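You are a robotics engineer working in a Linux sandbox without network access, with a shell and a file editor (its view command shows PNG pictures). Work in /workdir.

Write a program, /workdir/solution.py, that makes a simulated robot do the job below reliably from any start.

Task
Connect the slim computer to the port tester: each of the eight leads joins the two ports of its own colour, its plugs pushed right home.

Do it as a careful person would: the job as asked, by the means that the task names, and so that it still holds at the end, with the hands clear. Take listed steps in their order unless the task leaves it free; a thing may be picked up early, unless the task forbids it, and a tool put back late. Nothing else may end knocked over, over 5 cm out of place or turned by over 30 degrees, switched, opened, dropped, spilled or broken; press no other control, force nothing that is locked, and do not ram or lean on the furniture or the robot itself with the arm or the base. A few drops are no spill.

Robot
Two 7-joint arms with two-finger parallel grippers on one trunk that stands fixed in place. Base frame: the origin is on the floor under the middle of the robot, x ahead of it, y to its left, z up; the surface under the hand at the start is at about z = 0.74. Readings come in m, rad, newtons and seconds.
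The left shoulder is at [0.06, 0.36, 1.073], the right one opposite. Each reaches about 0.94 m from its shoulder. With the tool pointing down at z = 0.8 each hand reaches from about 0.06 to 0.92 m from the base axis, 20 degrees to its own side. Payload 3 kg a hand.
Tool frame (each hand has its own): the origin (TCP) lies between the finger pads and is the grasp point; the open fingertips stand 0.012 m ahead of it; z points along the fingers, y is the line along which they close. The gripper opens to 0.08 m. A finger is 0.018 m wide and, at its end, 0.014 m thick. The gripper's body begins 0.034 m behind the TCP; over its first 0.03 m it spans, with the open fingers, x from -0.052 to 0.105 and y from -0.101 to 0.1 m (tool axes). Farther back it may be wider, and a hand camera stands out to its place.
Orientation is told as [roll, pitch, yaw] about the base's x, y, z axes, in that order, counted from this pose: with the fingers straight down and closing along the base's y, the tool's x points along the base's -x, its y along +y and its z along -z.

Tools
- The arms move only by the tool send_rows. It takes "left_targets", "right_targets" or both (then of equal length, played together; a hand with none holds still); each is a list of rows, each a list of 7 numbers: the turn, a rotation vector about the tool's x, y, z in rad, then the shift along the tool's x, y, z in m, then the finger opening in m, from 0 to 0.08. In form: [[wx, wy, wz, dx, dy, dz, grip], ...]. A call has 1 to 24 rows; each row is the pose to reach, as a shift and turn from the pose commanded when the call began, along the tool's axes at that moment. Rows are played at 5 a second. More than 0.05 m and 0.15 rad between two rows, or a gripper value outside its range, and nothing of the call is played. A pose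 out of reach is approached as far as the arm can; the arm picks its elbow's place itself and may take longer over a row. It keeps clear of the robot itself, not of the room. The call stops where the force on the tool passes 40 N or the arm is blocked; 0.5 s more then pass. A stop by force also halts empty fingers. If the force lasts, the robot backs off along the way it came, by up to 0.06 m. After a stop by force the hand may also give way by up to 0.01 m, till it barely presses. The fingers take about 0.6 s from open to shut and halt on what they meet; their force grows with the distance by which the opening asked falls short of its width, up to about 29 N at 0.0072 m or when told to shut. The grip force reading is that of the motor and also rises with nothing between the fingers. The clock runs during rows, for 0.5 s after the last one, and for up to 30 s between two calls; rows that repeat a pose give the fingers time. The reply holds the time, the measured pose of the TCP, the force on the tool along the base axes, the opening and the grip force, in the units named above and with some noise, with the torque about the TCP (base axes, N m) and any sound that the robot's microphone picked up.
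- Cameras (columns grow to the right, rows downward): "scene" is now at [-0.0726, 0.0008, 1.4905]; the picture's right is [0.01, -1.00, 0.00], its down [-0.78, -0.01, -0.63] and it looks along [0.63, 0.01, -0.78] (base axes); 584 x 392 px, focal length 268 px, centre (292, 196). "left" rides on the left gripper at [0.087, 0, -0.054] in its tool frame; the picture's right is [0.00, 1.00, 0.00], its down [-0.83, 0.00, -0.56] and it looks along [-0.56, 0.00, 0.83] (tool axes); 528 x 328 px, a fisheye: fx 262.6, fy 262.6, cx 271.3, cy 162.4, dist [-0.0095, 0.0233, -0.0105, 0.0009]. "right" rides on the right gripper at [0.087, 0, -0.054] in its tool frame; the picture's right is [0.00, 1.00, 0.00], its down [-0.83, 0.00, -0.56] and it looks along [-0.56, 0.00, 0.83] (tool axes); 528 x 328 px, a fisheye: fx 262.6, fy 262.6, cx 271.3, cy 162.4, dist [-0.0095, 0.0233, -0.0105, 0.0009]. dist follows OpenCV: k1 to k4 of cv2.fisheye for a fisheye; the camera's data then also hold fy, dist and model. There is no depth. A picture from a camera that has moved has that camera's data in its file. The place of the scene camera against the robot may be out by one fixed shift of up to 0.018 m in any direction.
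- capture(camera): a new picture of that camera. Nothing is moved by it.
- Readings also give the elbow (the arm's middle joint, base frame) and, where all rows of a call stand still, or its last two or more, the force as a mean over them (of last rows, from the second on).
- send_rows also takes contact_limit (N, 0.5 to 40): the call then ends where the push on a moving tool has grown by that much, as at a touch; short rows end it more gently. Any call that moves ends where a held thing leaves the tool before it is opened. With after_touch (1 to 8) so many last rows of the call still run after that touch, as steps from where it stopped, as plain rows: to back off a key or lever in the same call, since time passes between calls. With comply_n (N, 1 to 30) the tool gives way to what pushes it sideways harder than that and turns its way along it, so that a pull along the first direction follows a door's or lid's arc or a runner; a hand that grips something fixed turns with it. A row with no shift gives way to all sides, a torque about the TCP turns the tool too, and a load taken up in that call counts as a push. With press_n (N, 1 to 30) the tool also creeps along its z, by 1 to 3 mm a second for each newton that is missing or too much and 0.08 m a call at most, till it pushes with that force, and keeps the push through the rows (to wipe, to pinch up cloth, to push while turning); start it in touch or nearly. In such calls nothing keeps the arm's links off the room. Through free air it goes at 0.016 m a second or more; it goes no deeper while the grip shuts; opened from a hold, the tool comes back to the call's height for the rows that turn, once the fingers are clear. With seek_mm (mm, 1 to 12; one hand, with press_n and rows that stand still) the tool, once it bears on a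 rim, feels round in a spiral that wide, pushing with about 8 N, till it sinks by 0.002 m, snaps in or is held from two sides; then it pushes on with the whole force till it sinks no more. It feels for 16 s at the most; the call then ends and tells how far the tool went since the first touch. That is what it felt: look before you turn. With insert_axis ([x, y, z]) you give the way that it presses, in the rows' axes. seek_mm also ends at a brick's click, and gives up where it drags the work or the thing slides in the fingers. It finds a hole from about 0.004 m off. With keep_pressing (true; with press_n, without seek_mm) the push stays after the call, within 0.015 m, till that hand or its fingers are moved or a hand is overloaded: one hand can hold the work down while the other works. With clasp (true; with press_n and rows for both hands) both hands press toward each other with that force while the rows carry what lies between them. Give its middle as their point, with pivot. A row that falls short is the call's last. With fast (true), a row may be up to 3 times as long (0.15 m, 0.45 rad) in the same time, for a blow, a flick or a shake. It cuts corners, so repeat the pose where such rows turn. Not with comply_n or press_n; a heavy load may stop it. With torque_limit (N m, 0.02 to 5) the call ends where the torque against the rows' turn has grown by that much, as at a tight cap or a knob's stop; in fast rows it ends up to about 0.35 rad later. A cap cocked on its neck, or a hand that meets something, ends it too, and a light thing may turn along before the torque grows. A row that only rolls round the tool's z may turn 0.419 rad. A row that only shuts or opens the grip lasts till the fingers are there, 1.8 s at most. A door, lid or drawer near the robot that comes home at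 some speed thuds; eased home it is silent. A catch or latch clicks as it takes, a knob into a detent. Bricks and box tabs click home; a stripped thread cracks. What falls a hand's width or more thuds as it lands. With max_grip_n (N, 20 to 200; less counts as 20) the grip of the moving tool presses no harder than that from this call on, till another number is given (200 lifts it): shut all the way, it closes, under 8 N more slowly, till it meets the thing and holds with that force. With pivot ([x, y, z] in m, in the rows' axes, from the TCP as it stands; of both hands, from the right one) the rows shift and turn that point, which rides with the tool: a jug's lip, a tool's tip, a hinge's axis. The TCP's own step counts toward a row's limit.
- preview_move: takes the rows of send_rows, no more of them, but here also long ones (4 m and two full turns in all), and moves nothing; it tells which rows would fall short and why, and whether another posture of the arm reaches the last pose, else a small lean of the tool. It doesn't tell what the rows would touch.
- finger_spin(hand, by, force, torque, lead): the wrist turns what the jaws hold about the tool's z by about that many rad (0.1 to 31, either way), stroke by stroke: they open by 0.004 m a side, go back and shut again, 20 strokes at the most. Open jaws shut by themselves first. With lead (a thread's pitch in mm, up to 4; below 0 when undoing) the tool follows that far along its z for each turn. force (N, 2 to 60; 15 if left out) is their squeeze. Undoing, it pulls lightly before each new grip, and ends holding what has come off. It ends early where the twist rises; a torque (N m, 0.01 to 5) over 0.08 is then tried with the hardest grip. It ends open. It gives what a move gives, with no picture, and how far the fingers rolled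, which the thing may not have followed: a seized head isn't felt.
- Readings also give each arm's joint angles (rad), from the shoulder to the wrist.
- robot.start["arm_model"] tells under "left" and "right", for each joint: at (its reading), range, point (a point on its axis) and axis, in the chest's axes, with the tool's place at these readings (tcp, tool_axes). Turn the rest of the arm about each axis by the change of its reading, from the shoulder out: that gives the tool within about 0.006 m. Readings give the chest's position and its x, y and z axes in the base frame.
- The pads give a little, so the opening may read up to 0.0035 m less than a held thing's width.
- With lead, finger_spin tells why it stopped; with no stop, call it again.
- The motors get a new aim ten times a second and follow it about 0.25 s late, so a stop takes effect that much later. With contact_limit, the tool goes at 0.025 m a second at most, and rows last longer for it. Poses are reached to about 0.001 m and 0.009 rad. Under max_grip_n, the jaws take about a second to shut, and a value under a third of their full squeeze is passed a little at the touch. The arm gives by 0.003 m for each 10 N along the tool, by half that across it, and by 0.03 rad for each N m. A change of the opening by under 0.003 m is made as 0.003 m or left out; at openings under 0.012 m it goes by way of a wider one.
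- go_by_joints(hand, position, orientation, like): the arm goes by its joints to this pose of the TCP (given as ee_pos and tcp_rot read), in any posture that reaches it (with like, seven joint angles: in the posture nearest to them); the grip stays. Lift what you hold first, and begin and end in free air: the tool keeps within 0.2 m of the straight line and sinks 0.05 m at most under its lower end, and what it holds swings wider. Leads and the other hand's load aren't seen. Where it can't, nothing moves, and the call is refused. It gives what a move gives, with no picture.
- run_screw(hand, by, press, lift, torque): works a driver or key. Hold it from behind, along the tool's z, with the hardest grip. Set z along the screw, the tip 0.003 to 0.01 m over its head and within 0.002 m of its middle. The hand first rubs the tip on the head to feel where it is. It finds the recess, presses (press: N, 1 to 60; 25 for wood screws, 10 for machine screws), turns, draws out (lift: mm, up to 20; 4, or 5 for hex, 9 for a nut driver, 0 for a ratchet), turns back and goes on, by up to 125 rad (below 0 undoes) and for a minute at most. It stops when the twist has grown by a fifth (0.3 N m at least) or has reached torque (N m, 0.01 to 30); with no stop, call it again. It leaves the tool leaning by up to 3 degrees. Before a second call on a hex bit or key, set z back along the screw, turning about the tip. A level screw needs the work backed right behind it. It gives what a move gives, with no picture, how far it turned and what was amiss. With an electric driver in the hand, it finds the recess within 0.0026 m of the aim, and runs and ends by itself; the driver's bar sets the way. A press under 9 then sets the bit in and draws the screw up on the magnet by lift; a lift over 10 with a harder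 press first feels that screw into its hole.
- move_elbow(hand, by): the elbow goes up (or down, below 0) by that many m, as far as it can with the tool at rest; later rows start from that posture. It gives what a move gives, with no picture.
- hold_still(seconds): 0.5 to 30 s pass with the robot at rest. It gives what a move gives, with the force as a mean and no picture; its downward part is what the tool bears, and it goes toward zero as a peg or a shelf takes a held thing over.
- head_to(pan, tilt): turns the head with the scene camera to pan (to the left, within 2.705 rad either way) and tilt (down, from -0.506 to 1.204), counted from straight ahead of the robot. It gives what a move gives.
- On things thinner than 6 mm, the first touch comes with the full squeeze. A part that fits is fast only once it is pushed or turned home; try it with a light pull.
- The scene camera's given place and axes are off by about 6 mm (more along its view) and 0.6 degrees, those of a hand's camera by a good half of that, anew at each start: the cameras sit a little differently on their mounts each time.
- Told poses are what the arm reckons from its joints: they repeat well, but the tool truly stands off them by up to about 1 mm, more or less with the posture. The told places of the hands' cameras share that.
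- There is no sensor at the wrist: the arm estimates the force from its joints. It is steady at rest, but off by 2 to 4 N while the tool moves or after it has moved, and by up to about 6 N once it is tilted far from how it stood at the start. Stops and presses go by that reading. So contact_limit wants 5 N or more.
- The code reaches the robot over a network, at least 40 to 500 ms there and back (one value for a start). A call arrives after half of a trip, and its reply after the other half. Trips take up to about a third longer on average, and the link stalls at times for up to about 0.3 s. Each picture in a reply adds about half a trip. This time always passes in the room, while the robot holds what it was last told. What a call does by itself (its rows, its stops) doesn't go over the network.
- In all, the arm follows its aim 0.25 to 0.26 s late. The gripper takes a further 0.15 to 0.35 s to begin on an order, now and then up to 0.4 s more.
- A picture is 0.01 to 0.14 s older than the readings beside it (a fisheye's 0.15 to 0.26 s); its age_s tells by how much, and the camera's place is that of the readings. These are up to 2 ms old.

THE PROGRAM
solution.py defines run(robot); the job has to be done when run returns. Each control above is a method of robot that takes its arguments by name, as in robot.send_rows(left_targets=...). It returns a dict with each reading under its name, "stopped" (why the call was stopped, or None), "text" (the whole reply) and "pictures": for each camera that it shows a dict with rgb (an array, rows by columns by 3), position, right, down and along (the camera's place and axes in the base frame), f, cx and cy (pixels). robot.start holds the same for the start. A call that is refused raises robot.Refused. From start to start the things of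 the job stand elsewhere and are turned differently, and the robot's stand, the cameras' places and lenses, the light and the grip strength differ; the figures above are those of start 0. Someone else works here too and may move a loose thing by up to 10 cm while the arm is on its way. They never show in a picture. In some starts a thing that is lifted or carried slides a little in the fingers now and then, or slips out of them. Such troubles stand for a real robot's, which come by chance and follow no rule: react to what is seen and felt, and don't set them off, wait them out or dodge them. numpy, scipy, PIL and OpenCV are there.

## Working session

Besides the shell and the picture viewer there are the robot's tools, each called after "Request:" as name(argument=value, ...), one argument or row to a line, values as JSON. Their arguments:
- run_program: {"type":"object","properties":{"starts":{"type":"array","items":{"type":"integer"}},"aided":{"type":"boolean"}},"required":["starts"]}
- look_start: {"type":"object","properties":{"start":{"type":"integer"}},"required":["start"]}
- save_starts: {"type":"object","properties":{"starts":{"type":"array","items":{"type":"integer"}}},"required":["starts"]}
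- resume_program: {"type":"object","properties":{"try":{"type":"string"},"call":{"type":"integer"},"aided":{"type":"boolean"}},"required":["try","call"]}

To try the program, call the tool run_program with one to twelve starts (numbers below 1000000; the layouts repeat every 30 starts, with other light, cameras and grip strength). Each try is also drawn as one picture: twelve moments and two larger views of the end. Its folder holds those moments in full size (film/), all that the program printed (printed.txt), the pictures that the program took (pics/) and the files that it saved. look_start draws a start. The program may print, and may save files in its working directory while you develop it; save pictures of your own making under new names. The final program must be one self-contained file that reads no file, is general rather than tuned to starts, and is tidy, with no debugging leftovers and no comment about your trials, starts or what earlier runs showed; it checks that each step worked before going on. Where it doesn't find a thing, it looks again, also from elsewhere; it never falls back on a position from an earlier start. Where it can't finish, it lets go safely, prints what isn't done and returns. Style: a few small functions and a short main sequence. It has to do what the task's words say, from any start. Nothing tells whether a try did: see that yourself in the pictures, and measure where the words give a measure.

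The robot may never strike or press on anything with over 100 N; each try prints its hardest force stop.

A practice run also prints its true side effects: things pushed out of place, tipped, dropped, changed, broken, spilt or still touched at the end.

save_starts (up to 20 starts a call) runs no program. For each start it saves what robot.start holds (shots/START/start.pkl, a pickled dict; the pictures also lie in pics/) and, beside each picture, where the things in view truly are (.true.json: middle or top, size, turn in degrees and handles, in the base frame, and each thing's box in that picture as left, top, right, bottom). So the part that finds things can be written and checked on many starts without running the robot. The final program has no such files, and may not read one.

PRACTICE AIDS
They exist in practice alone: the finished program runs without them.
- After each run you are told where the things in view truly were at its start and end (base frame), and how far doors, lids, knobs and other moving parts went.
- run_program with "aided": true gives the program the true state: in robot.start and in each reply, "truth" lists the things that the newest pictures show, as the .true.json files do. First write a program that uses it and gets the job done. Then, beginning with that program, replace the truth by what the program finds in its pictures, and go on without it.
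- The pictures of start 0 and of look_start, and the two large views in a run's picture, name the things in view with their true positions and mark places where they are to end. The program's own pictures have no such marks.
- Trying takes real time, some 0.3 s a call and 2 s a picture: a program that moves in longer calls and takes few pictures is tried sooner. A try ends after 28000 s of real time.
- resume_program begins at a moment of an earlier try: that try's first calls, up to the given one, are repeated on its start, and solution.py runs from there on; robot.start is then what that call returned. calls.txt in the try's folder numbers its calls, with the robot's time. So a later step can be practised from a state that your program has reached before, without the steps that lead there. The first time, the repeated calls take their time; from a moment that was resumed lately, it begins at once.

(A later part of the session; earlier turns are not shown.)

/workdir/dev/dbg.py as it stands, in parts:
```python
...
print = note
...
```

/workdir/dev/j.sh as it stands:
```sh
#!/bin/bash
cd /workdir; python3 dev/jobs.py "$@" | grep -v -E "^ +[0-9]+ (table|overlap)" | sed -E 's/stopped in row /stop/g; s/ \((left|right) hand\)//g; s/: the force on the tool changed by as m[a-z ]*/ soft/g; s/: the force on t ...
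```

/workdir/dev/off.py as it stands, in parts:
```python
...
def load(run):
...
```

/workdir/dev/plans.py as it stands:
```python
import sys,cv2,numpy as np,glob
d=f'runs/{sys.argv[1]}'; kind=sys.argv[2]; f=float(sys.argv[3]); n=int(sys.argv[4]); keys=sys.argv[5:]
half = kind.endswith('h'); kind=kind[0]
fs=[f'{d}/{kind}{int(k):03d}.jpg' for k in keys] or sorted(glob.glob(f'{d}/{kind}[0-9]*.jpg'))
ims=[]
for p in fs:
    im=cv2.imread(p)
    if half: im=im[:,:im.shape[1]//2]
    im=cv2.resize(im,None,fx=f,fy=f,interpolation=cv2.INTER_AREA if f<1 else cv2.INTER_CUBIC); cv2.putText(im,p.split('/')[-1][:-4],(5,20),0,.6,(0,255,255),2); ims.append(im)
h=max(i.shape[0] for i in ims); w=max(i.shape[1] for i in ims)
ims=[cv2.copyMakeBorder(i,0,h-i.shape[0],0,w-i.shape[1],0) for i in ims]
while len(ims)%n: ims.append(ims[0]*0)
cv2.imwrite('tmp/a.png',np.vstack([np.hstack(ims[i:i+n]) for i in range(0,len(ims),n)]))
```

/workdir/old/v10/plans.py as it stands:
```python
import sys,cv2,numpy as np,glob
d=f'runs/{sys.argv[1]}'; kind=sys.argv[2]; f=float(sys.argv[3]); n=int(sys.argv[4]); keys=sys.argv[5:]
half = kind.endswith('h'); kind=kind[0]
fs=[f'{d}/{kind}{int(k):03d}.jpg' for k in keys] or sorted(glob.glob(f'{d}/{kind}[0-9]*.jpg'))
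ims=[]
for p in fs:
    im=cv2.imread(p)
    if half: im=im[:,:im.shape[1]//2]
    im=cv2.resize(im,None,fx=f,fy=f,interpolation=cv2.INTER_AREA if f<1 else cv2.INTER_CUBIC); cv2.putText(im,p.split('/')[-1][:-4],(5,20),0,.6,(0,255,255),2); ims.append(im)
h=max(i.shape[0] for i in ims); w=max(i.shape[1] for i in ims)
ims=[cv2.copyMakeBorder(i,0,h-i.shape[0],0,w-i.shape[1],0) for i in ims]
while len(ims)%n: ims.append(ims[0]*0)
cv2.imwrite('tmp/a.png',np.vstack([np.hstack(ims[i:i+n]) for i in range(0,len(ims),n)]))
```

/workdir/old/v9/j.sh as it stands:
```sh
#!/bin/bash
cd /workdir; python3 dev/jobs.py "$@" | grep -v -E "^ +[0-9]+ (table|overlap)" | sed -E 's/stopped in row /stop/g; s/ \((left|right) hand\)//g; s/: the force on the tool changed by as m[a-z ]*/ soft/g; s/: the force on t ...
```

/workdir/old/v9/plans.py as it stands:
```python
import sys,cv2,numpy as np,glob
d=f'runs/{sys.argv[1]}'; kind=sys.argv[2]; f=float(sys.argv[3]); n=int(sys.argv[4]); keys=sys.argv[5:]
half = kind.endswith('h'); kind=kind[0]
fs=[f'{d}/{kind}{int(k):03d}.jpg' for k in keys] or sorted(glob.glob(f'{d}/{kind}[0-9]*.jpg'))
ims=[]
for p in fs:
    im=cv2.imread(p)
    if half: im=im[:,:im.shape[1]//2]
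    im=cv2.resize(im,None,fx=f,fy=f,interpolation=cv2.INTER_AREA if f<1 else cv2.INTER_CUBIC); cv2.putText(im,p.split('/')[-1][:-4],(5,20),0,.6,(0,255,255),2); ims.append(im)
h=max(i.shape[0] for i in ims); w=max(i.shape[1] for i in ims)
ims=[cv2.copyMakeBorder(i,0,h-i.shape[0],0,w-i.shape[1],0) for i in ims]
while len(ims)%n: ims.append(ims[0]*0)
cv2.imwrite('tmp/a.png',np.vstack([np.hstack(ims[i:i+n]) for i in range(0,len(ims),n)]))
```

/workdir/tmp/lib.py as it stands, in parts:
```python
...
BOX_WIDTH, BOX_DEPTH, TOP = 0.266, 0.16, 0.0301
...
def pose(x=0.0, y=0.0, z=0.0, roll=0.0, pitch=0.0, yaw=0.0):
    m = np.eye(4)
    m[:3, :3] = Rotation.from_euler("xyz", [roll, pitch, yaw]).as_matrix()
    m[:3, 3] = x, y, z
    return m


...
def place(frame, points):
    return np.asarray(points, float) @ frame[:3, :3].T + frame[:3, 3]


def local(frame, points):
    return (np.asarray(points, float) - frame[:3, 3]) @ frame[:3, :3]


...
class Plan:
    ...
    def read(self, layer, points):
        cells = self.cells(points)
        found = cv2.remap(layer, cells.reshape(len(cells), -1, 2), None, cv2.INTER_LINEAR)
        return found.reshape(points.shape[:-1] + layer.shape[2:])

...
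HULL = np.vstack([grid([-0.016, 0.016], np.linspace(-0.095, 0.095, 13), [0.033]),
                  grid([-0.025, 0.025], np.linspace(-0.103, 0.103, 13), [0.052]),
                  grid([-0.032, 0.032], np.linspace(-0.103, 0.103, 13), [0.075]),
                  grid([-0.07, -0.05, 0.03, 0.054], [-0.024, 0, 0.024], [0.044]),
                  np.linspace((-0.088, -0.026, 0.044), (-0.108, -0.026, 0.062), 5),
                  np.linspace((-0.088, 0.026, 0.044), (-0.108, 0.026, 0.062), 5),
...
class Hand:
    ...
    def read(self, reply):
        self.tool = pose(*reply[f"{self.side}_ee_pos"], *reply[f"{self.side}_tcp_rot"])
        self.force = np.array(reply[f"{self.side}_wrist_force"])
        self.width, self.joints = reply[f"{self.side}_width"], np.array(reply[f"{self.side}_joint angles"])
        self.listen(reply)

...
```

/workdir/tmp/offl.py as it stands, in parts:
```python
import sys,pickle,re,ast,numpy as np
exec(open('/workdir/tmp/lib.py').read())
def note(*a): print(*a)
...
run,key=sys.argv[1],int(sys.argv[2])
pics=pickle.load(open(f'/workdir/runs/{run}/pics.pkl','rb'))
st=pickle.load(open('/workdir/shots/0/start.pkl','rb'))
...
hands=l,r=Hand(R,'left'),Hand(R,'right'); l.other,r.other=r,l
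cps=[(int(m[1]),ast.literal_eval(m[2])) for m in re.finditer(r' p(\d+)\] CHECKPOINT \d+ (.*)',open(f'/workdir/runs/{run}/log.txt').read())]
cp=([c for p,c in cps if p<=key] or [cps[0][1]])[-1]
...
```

View /workdir/runs/047_start27/film.png

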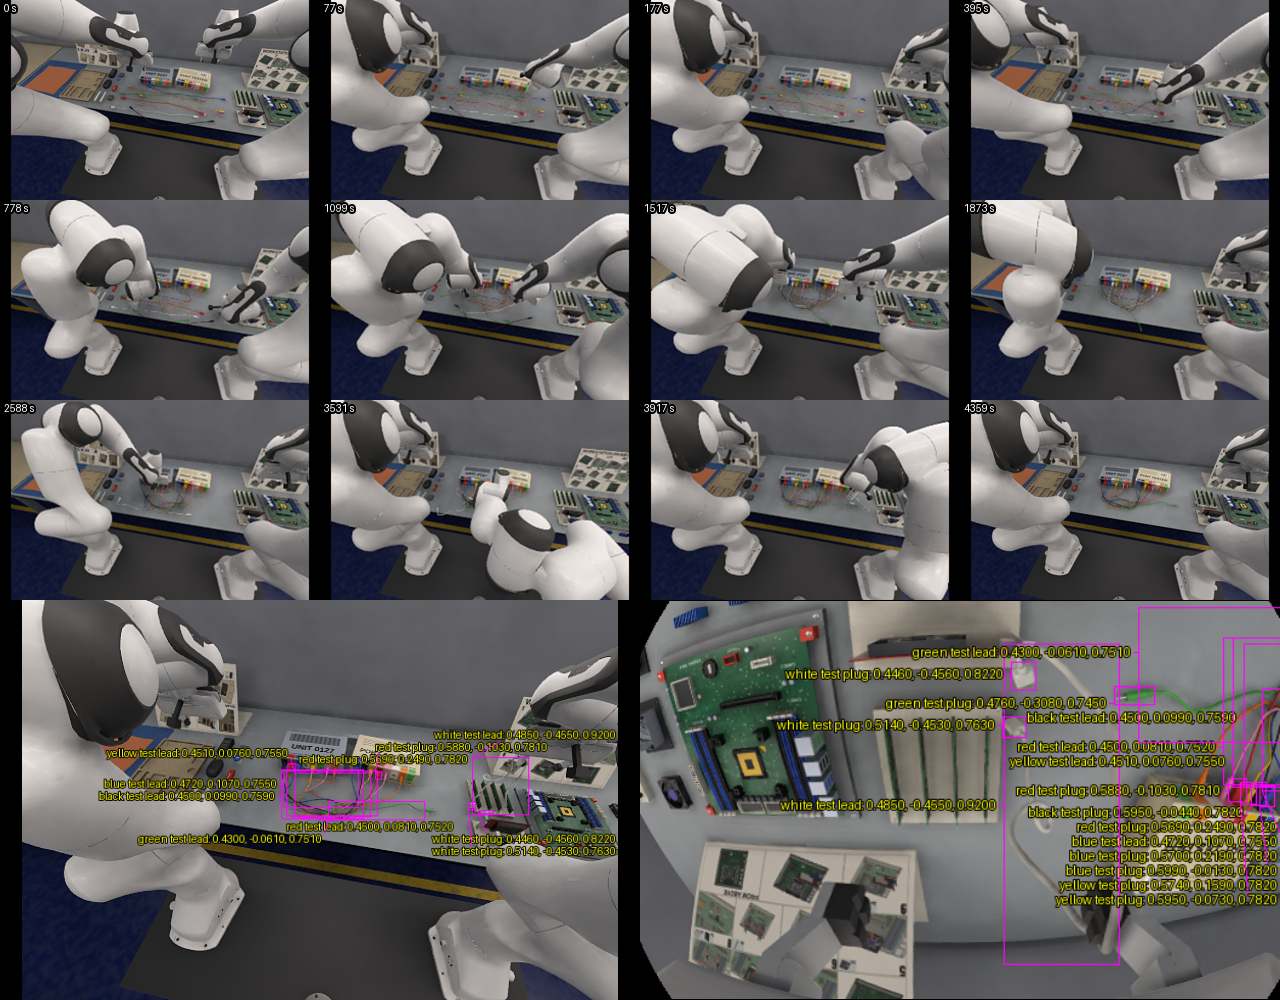

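```bash
cd /workdir; python3 dev/plans.py 047_start27 sh 0.8 2 22 30 36 48 58 108 122 132; grep -E "end green" runs/047_start27/log.txt | head -30 | cut -c1-120
```

```text
[49 t=66 p22]   end green left 1.49 [-0.138  0.409  1.69 ] insert 0.0
[49 t=66 p22]   end green right 1.49 [-0.086 -0.207 -1.883] rake 1.8
[71 t=119 p30]   end green left 1.5 [-0.141  0.412  1.71 ] insert 0.0
[71 t=119 p30]   end green right 1.5 [-0.118 -0.207 -1.913] insert 1.0
[93 t=190 p36]   end green left 1.49 [-0.139  0.395  1.68 ] insert 0.0
[93 t=190 p36]   end green right 1.49 [-0.261 -0.139 -1.423] insert 0.0
[112 t=241 p42]   end green left 1.5 [-0.154  0.395  1.97 ] insert 0.71
[112 t=241 p42]   end green right 1.5 [-0.269 -0.145 -1.223] insert 0.0
[135 t=306 p48]   end green left 1.49 [-0.16   0.392  2.03 ] tug 2.66
[135 t=306 p48]   end green right 1.5 [-0.275 -0.149 -1.223] insert 1.0
[208 t=455 p58]   end green left 1.5 [-0.161  0.391  1.89 ] tug 2.66
[208 t=455 p58]   end green right 1.5 [-0.278 -0.149 -1.313] insert 0.98
[277 t=600 p68]   end green left 1.49 [-0.161  0.392  1.89 ] tug 2.66
[277 t=600 p68]   end green right 1.5 [-0.279 -0.148 -1.373] insert 0.36
[342 t=744 p78]   end green left 1.49 [-0.161  0.392  1.89 ] tug 2.66
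[342 t=744 p78]   end green right 1.5 [-0.277 -0.149 -1.313] insert 1.0
[412 t=893 p88]   end green left 1.5 [-0.161  0.391  1.89 ] tug 2.66
[412 t=893 p88]   end green right 1.49 [-0.279 -0.148 -1.343] insert 0.12
[481 t=1038 p98]   end green left 1.49 [-0.161  0.392  1.89 ] insert 0.0
[481 t=1038 p98]   end green right 1.49 [-0.279 -0.149 -1.373] insert 0.59
[554 t=1192 p108]   end green left 1.48 [-0.162  0.391  1.92 ] insert 0.0
[554 t=1192 p108]   end green right 1.49 [-0.28  -0.151 -1.423] insert 1.0
[627 t=1335 p122]   end green left 1.49 [-0.179  0.386  1.97 ] move 1.2
[627 t=1335 p122]   end green right 0.89 [-0.223  0.007  0.77 ] move 3.21
[654 t=1395 p132]   end green left 1.5 [-0.05   0.402  1.57 ] insert 0.0
[654 t=1395 p132]   end green right 0 [-0.227 -0.053 -1.701] tug 4.66
[678 t=1467 p142]   end green left 1.5 [-0.047  0.4    1.57 ] insert 0.0
[678 t=1467 p142]   end green right 0.79 [-0.222 -0.011  1.09 ] insert 3.0
[702 t=1526 p152]   end green left 1.5 [-0.048  0.4    1.63 ] insert 0.0
[702 t=1526 p152]   end green right 0 [-0.23  -0.056 -1.702] tug 15.54
```

View /workdir/tmp/a.png

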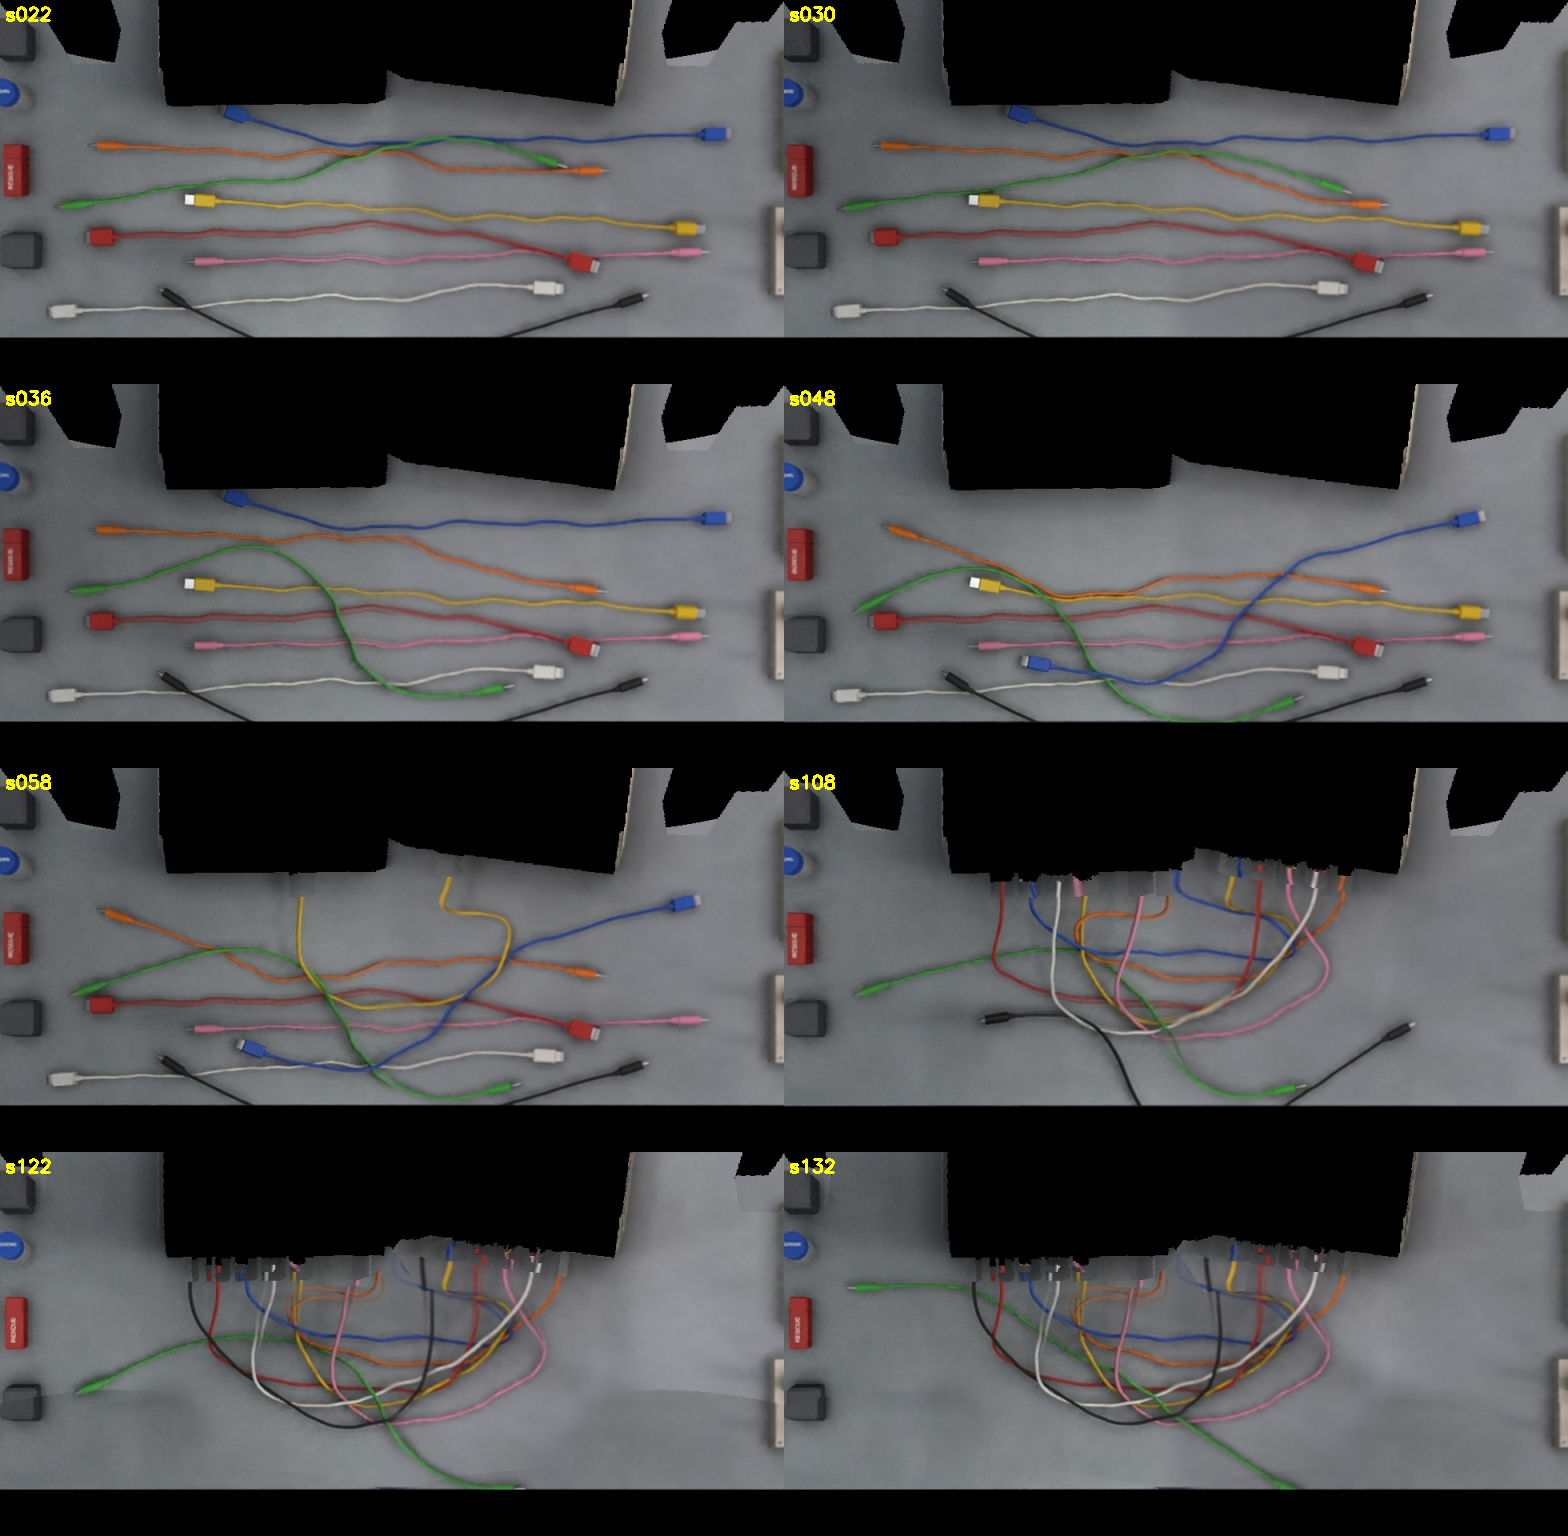

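```bash
cd /workdir; for s in 244 257 260 262 29 247; do W=170 dev/j.sh 047_start$s | grep -E "==|HARD|thud|TAUT|CAUGHT|PRESS|PEELED|STRAND|far|LOST"; done
```

```text
== 047_start244
 <stop22 HARD>
   77 PEELED 0.0053 [1.5 0.8 0.8]
== 047_start257
208 p61 Rblu insert 0.0: fit0.9 insert(0.0 b23) <stop7 HARD> dn1.7 w15.1 e-0.8/0.0 OK0.7 e0.6/0.008 OK0.7
494 p102 Rred insert 0.21: fit0.91 insert(0.81 b27) w19.2 e-0.6/-0.035 ~ OK-0.8 regrip 0.0104 regrip2 0.0104 r5.8 w5.8 <right far> e0.4/-0.014 OK-0.0
== 047_start260
   55 STRANDED right green
   71 PEELED 0.008 [0. -0.4 -0.8]
   84 STRANDED right green
   92 PEELED 0.0019 [0.1 -1.2 -1.8]
   130 STRANDED right green
131 p47 Lgre move 3.21: fit0.83 move(3.21 b37) r5.7 w5.7 <thud, thud>
   145 PEELED 0.0023 [1.5 -0.8 -0.1]
316 p102 Lblu move 2.0: fit0.88 move(2.0 b23) w14.8 put <thud>
731 p166 Lwhi insert 1.31: fit0.88 roll0.2 insert(1.21 b39) dn1.3 r5.3 <stop1 HARD> r8.0 w8.0 <stop1 HARD> TAUT
== 047_start262
   86 PEELED 0.0057 [-0.1 -2.2 2.1]
105 p45 Rgre rake 1.8: fit0.82 rake(1.8 b14) len0.042 <stop6 HARD>
729 p193 Lred insert 0.21: fit0.9 insert(0.81 b27) w19.1 e-0.6/-0.001 OK1.2 regrip 0.0106 regrip2 0.0103 r5.5 r5.7 w5.7 <left far> e-0.1/-0.001 OK-0.2
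820 p205 Rwhi insert 0.0: fit0.82 insert(0.0 b23) w15.2 <thud | stop10 LOST> TAUT put
== 047_start29
163 p55 Lora insert 0.06: fit0.83 insert(0.06 b25) <stop4 HARD> put
   777 PRESS left orange 0.0016000000000000016 0.0005000000000000004
   829 PRESS left black 0.006800000000000004 0.0005000000000000004
   889 PRESS left black 0.007400000000000004 -0.002
== 047_start247
 <stop3 HARD> dn2.8
   775 PRESS right pink 0.0016000000000000016 0.0
   786 PRESS right green 0.0018000000000000017 -0.0005000000000000004
   837 PRESS right pink 0.0016000000000000016 -0.0009999999999999992
   848 PRESS right green 0.0018000000000000017 -0.0014999999999999996
   899 PRESS right pink 0.0016000000000000016 -0.0014999999999999996
   910 PRESS right green 0.0016000000000000016 -0.0009999999999999992
```

```bash
cd /workdir; cat > tmp/seats5.py <<'EOF'
import sys,pickle,re,ast,numpy as np
exec(open('/workdir/tmp/lib.py').read())
def note(*a): pass
T=[]
for run,ps in (('047_start247',(154,157,217)),('047_start29',(155,157,150,170,190))):
    log=open(f'runs/{run}/log.txt').read(); pics=pickle.load(open(f'runs/{run}/pics.pkl','rb'))
    for p in ps:
        m=re.search(rf' p{p}\] +seat (.*)',log); im=np.uint8(pics[str(p-1)]['rgb'])[20:200,140:380]
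        im=cv2.resize(im,None,fx=1.65,fy=1.65,interpolation=cv2.INTER_CUBIC); cv2.putText(im,f"{run[-3:]} p{p} {m[1]}",(2,20),0,.45,(0,255,255),1); T.append(im)
cv2.imwrite('tmp/a.png',np.vstack([np.hstack(T[i:i+4]) for i in range(0,8,4)])[...,::-1])
EOF
python3 tmp/seats5.py
```

```text
(no output)
```

View /workdir/tmp/a.png

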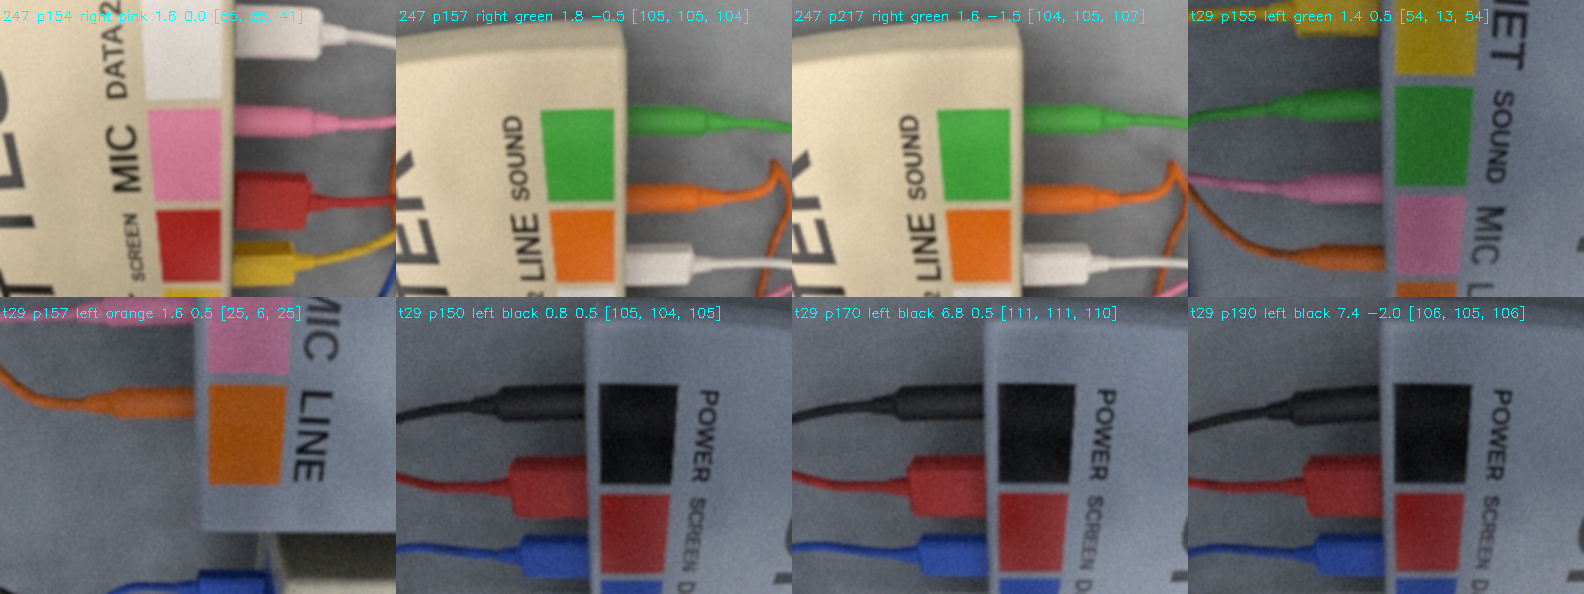

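```bash
cd /workdir; W=200 dev/j.sh 047_start260 | grep -v covered | head -44; python3 dev/plans.py 047_start260 sh 0.8 2 26 37 47 58 66 102 110 166
```

```text
== 047_start260
   20 left 5.3 blaredbluwhiyelgrepinora [0.6008 0.1597 0.7811 -0.0015 0.0008 0.0088] 0.21 [1. 1. 1. 0.9 1. 1. 1. 1.]
   39 right 4.9 blublayelredpinwhioragre [0.6181 -0.128 0.7818 0.0003 -0.0013 -0.0393] 0.26 [1. 1. 1. 1. 1. 0.6 1. 1.]
 noway:Rgre
   55 STRANDED right green
 noway:Rgre
56 p26 Lgre move 2.41: fit0.82 move(2.41 b37) r8.4 w8.4
   71 PEELED 0.008 [0. -0.4 -0.8]
 put noway:Rgre
   84 STRANDED right green
 noway:Rgre
85 p34 Lgre tug 2.66: tug 0.0019
   92 PEELED 0.0019 [0.1 -1.2 -1.8]
109 p41 Rora move 2.2: fit0.83 move(2.2 b21) w8.4 put noway:Rgre
   130 STRANDED right green
 noway:Rgre
131 p47 Lgre move 3.21: fit0.83 move(3.21 b37) r5.7 w5.7 <thud, thud>
   145 PEELED 0.0023 [1.5 -0.8 -0.1]
 put
159 p54 Rgre rake 0.8: fit0.81 rake(1.27 b-8 p-0.40) dn2.1 len0.027
181 p62 Rgre move 1.23: fit0.81 move(1.49 b17) w8.4 put
204 p68 Rgre move 2.0: fit0.82 move(2.0 b21) w8.4 put
233 p78 Rgre tug 2.66: tug 0.0027
254 p84 Rblu move 1.45: fit0.88 move(1.45 b6 p0.17) w14.8 put
276 p90 Lblu comb 3.79: len0.11
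294 p96 Lblu move 1.29: fit0.89 move(1.23 b19) w14.8 put
316 p102 Lblu move 2.0: fit0.88 move(2.0 b23) w14.8 put <thud>
339 p108 Lblu tug 2.66: tug 0.0023
359 p114 Lblu insert 0.0: fit0.89 insert(0.0 b23) w14.8
369 p116 Rblu insert 0.0: fit0.9 insert(0.0 b23) w14.8 e-1.0/-0.002 OK-0.1 e0.5/-0.003 x-9.4 x-9.4 ~ OK-0.1
441 p126 Lora insert 0.0: fit0.84 insert(0.0 b21) w8.4
450 p128 Rora insert 0.0: fit0.83 insert(0.0 b21) w8.4 e-1.5/0.06 OK0.7 e-0.1/0.035 OK-0.3
512 p136 Lyel insert 1.0: fit0.88 insert(1.0 b21) w14.1
521 p138 Ryel insert 0.0: fit0.87 insert(0.0 b21) w14.1 e-0.6/0.028 OK0.2 e-0.2/0.0 ~ OK-0.3
582 p146 Lred insert 0.27: fit0.91 insert(0.34 b39) r5.3 r5.3 w5.3
596 p148 Rred insert 0.21: fit0.91 insert(0.21 b39) r4.9 r5.3 r5.3 w5.3 e-1.3/0.005 OK0.8 e0.3/0.028 ~ OK-0.3
660 p156 Lpin insert 1.0: fit0.79 insert(1.0 b21) w8.4
669 p158 Rpin insert 0.0: fit0.79 insert(0.0 b21) w8.4 e0.4/-0.0 OK1.1 e0.3/0.039 ~ OK0.1
731 p166 Lwhi insert 1.31: fit0.88 roll0.2 insert(1.21 b39) dn1.3 r5.3 <stop1 HARD> r8.0 w8.0 <stop1 HARD> TAUT
762 p174 Lwhi move 1.29: fit0.88 roll0.2 move(1.35 b6) w14.8 <stop4 soft> put
790 p184 Rgre insert 1.0: fit0.78 insert(1.0 b21) w8.4
800 p186 Lgre insert 0.2: fit0.8 insert(0.8 b14) w8.4 e0.2/0.037 OK1.1 e-0.7/0.026 OK0.5
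862 p194 Lwhi insert 1.01: fit0.84 insert(1.01 b39) r4.9 r4.9 w4.9
877 p196 Rwhi insert 0.0: fit0.88 insert(0.0 b23) w14.8 e-0.6/0.004 OK0.3 e1.4/-0.004 OK-0.6[ WARN:0@0.029] global loadsave.cpp:275 findDecoder imread_('runs/047_start260/s037.jpg'): can't open/read file: check file path/integrity
Traceback (most recent call last):
  File "/workdir/dev/plans.py", line 8, in <module>
    if half: im=im[:,:im.shape[1]//2]
                      ^^^^^^^^
AttributeError: 'NoneType' object has no attribute 'shape'
```

View /workdir/tmp/a.png

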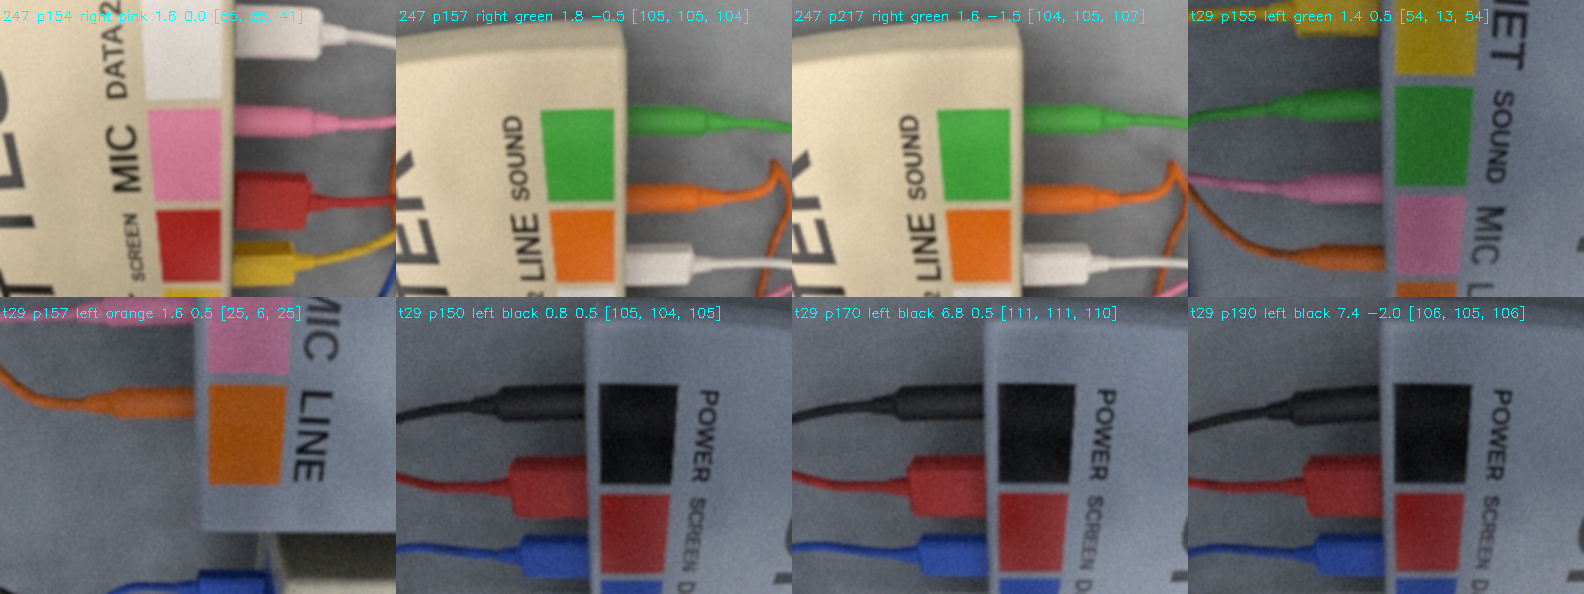

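```bash
cd /workdir; python3 dev/plans.py 047_start260 sh 0.8 2 26 34 47 54 68 78 102 108; grep -B6 -A3 "passed its" runs/047_start260/log.txt | cut -c1-220 | head -30;  for s in 29 262 257 244 247; do echo; grep -B2 -A1 "passed its" runs/047_start$s/log.txt | cut -c1-260; done
```

```text
[732 t=1724 p166]    joints [-0.946  0.084  0.625  2.698  0.478  0.527  0.791]
[734 t=1726 p167]    joints [-1.016 -0.176  0.646  2.958  0.749  0.579  0.476]
[735 t=1726 p168] fit white 0.88 [0.3648 0.4261 0.7449] [ 0.1762 -0.0024  1.5659] 1.0 [0.4 0.3]
[735 t=1726 p168] WAY ('insert', np.float64(1.21), np.float64(0.006), array([-0.039 ,  0.0103,  0.    ]))
[739 t=1734 p168] down [-0.5 -0.7  1.3 -7.   5.   3.1] [0.  0.  6.7] [-1.854 -0.637  2.169  2.77   1.628  0.517  0.36 ]
[742 t=1738 p168]    relief 0.0053
[745 t=1742 p168]    reply: stopped in row 1 (left hand): the force on the tool passed its limit at 40 N (the readings are from after the stop); the commanded pose is now the measured one
[745 t=1742 p168]    relief 0.008
[745 t=1742 p168] took left white 0.008 [ 0.0375 -0.0121  0.007  -0.002 ] [-1.5 -0.8  1. ]
[747 t=1744 p169]    reply: stopped in row 1 (left hand): the force on the tool passed its limit at 40 N (the readings are from after the stop); the commanded pose is now the measured one
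[747 t=1744 p169] TAUT left [0.365 0.392 0.757] [ 0.365  0.392  0.76  -0.005  0.     1.567] [-0.6 -0.5  3.4]
[755 t=1766 p170] CHECKPOINT 755 [([0.000181, 0.002552, -0.004156, -0.000341, -0.007971, 0.004075], [0.601212, 0.159804, 0.781561, -0.003107, 0.002291, 0.009942], ['black', 'red', 'blue', 'white', 'yellow', 'green', 'pin
[761 t=1772 p174] box left 225 [ 0.2  0.7 -0.8 -0.7  0.4 -0.4] 0.83

[167 t=413 p57] fit orange 0.83 [0.5708 0.3124 0.7448] [-0.0002  0.0063  0.9814] 0.0 [-0.2 -0. ]
[167 t=413 p57] WAY ('insert', np.float64(0.06), np.float64(0.01), array([-0.025 ,  0.0085,  0.    ]))
[169 t=418 p57]    reply: stopped in row 4 (left hand): the force on the tool passed its limit at 40 N (the readings are from after the stop); the commanded pose is now the measured one
[171 t=424 p57] put [ 0.5182 -0.2447  0.7571  0.     -0.003  -1.5708] [ 0.3  0.3 -0.  -2.  -0.  -1.2] 0.0087

[109 t=224 p47] WAY ('rake', 1.8, 0.08, array([-0.0139,  0.012 ,  0.    ]))
[113 t=233 p47] rake down [ 0.1  0.2  0.6  3.  -3.  -1.4] [ 0.2 -0.1  0.4] 0.042
[115 t=236 p48]    reply: stopped in row 6 (right hand): the force on the tool passed its limit at 40 N (the readings are from after the stop); the commanded pose is now the measured one
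[120 t=263 p49] CHECKPOINT 120 [([0.002512, -0.001691, 0.007011, -0.003005, 0.003457, -0.008472], [0.719091, 0.18505, 0.781168, -0.003224, 0.001056, 0.034899], ['black', 'red', 'blue', 'white', 'yellow', 'green', 'pink', 'orange'], []), ([0.000172, -0.001721, 

[212 t=453 p63] fit blue 0.9 [ 0.656 -0.37   0.744] [-0.0077  0.0199 -1.2395] 2.6 [-0.5  0.1]
[212 t=453 p63] WAY ('insert', np.float64(0.0), np.float64(0.016), array([-0.023,  0.009,  0.   ]))
[215 t=460 p63]    reply: stopped in row 7 (right hand): the force on the tool passed its limit at 40 N (the readings are from after the stop); the commanded pose is now the measured one
[215 t=460 p63] down [-0.6  0.4  1.7 -0.   2.   0.5] [-1.4  0.  -0.6] [-0.253  0.684  0.253  2.019 -0.347  0.48   1.496]

[49 t=72 p22] overlap left [-17.4 -27.3  -0.6 -16.8] None
[49 t=72 p22] overlap right [21.6 19.9  3.9 21.6] orange
[52 t=85 p22]    reply: stopped in row 22 (right hand): the force on the tool passed its limit at 40 N (the readings are from after the stop); the commanded pose is now the measured one
[52 t=85 p22] shoved [-14.2   2.4  -0.2] [-0.9 -0.3 -0.4]

[282 t=665 p70] down [ 0.5  0.6  0.1 -0.  -1.  -3.2] [-0.1 -1.1 -0.2] [-0.108  0.581  0.106  2.204 -0.168  0.363  1.714]
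[283 t=665 p71] SLIDE 0.05
[284 t=667 p71]    reply: stopped in row 3 (right hand): the force on the tool passed its limit at 40 N (the readings are from after the stop); the commanded pose is now the measured one
[284 t=667 p71] down [46.5  0.9  2.8 -0.  -1.  -1.2] [-1.7 -2.9  3.4] [-0.101  0.574  0.108  2.203 -0.166  0.372  1.717]
```

View /workdir/tmp/a.png

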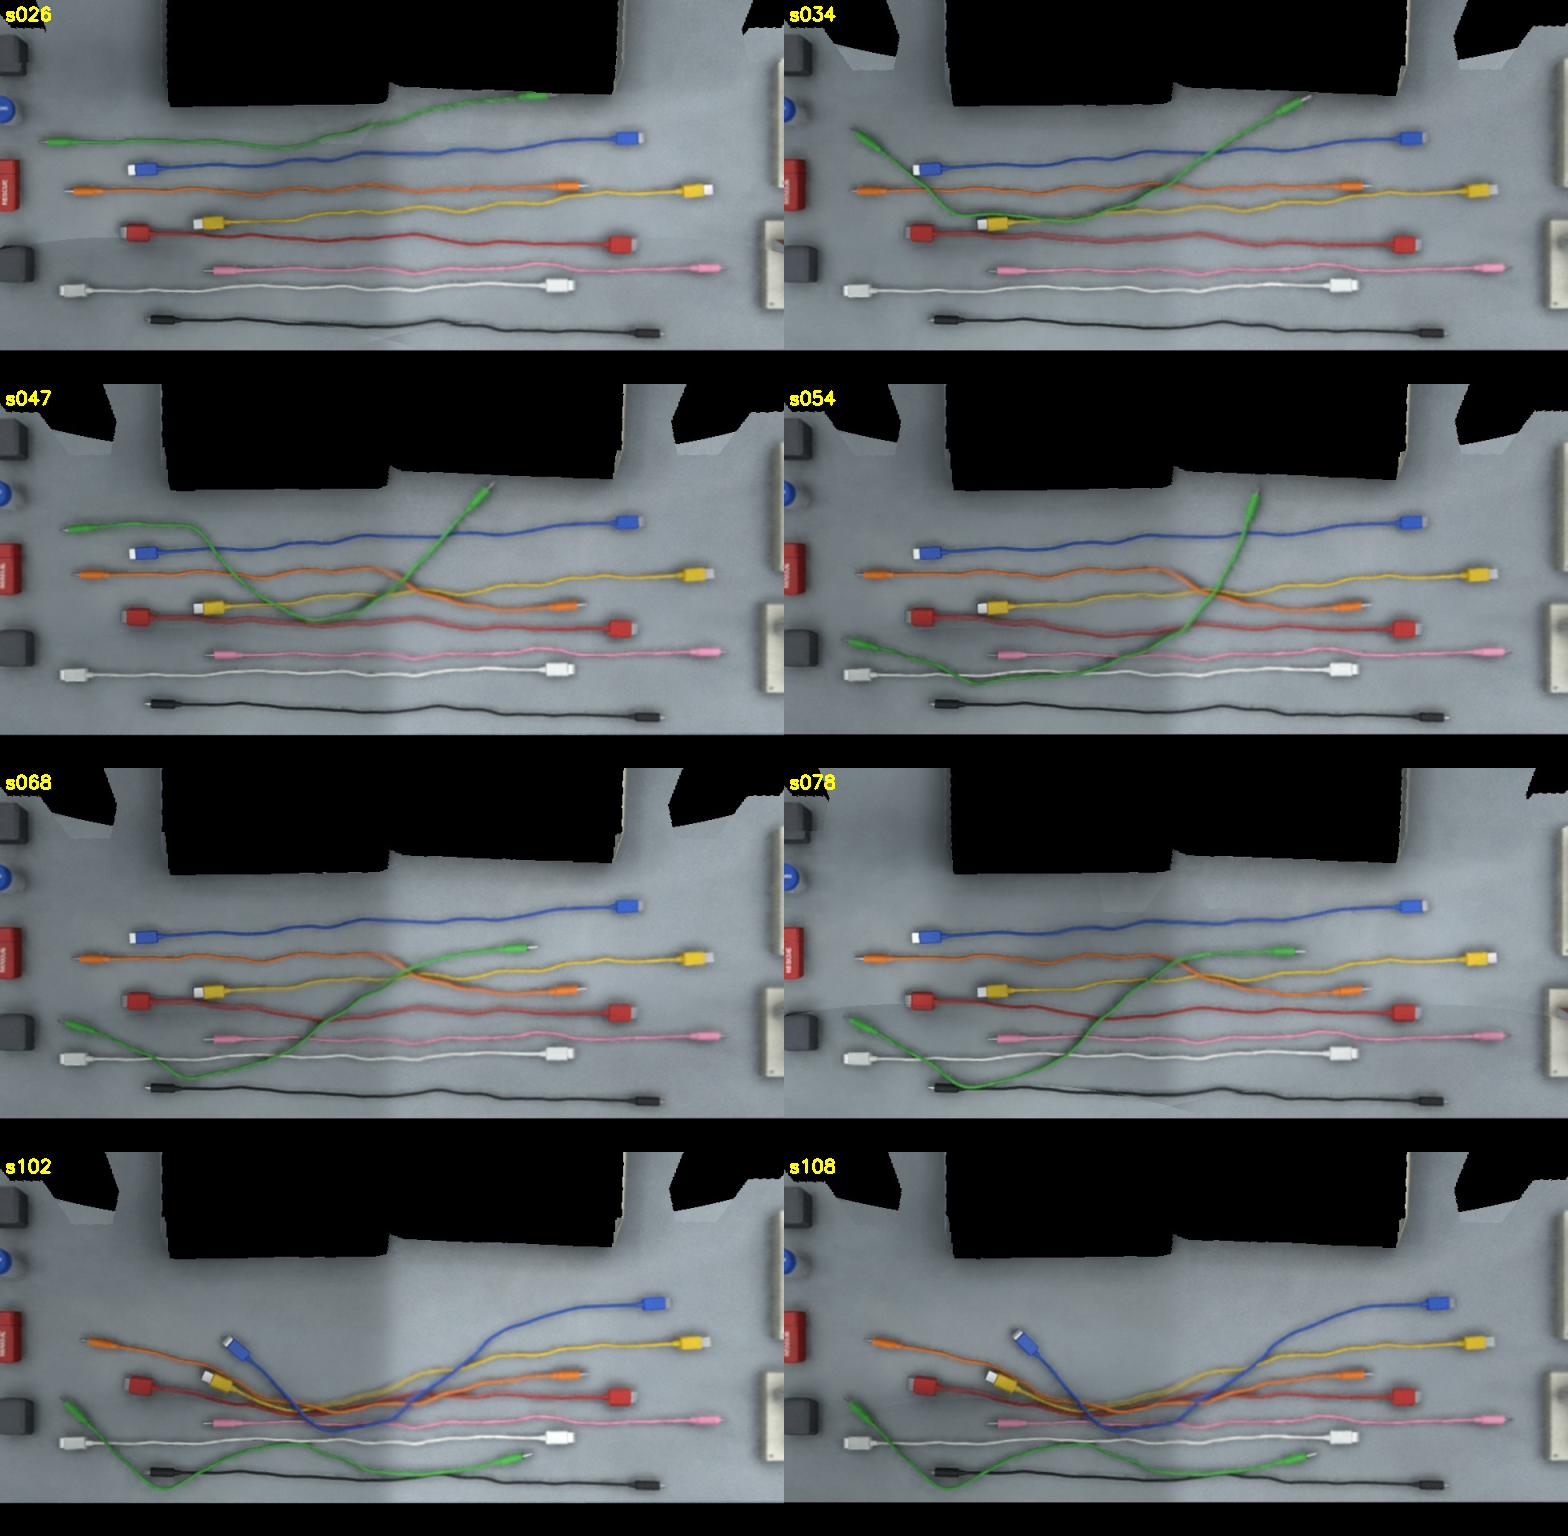

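```bash
cd /workdir; python3 - <<'EOF'
import re,ast,numpy as np
exec(open('/workdir/tmp/lib.py').read())
log=open('runs/047_start29/log.txt').read()
cps=[(int(m[1]),ast.literal_eval(m[2])) for m in re.finditer(r' p(\d+)\] CHECKPOINT \d+ (.*)',log)]
b=pose(*[c for q,c in cps if q<=57][-1][0][1])
g=pose(0.5708,0.3124,0.7448,yaw=0.9814)@pose(-0.025,0,0.0085)
print('corner in hand frame',local(g,place(b,(0,BOX_WIDTH/2,TOP))))
x,y,z=local(b,place(g,HULL)).T
d=np.maximum(-x,y-BOX_WIDTH/2); d[z>TOP+0.003]=1; i=d.argmin(); print(HULL[i],d[i])
EOF
sed -n '168,171p' runs/047_start29/calls.txt | cut -c1-200; grep -A6 "fit orange 0.83 .0.5708" runs/047_start29/log.txt | cut -c1-200; grep -B8 "fit orange 0.83 .0.5708" runs/047_start29/log.txt | cut -c1-200
```

```text
corner in hand frame [-0.00012414 -0.09008063  0.0585846 ]
[-0.025 -0.103  0.052] 0.0034787824368532993
168 415.9 s send_rows
169 417.5 s send_rows
170 422.0 s send_rows
171 423.5 s send_rows
[167 t=413 p57] fit orange 0.83 [0.5708 0.3124 0.7448] [-0.0002  0.0063  0.9814] 0.0 [-0.2 -0. ]
[167 t=413 p57] WAY ('insert', np.float64(0.06), np.float64(0.01), array([-0.025 ,  0.0085,  0.    ]))
[169 t=418 p57]    reply: stopped in row 4 (left hand): the force on the tool passed its limit at 40 N (the readings are from after the stop); the commanded pose is now the measured one
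[171 t=424 p57] put [ 0.5182 -0.2447  0.7571  0.     -0.003  -1.5708] [ 0.3  0.3 -0.  -2.  -0.  -1.2] 0.0087
[178 t=466 p57] CHECKPOINT 178 [([0.006998, 0.000184, 0.00256, -0.001075, 0.002974, 3.1e-05], [0.633593, 0.10842, 0.781944, -0.001195, 0.005415, 0.015325], ['black', 'red', 'blue', 'white', 'yellow', 
[184 t=472 p61] box left 229 [ 0.4 -0.1 -0.6 -1.5 -1.7  0.1] 0.76
[184 t=472 p61] box right 238 [ 0.2  0.1  0.1  0.7 -0.1  0.9] 0.78
[157 t=396 p55] fit orange 0.82 [ 0.53   -0.2878  0.7449] [ 0.      0.0016 -1.2138] 0.6 [-0.1 -0. ]
[157 t=396 p55] WAY ('insert', np.float64(1.0), np.float64(0.01), array([-0.021 ,  0.0103,  0.    ]))
[161 t=404 p55]    reply: stopped in row 7 (right hand): the force on the tool changed by as much as was asked; the commanded pose now lies on the row's line, as far along as the tool got
[161 t=404 p55] down [ 0.2 -0.   1.1 -2.  -3.  -1.2] [1.7 0.5 3.1] [-0.148  0.492  0.264  2.423 -0.485  0.274  1.768]
[162 t=406 p55] took right orange 0.0087 [ 0.0208 -0.0117  0.002   0.003 ] [1.7 0.7 1.6]
[163 t=408 p55] JOB left orange insert 0.06
[164 t=411 p55]    joints [-0.438  0.569  0.501  1.986 -0.016  0.803  1.025]
[166 t=413 p56]    joints [-0.656  0.339  0.565  2.353  0.087  0.688  0.826]
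[167 t=413 p57] fit orange 0.83 [0.5708 0.3124 0.7448] [-0.0002  0.0063  0.9814] 0.0 [-0.2 -0. ]
```

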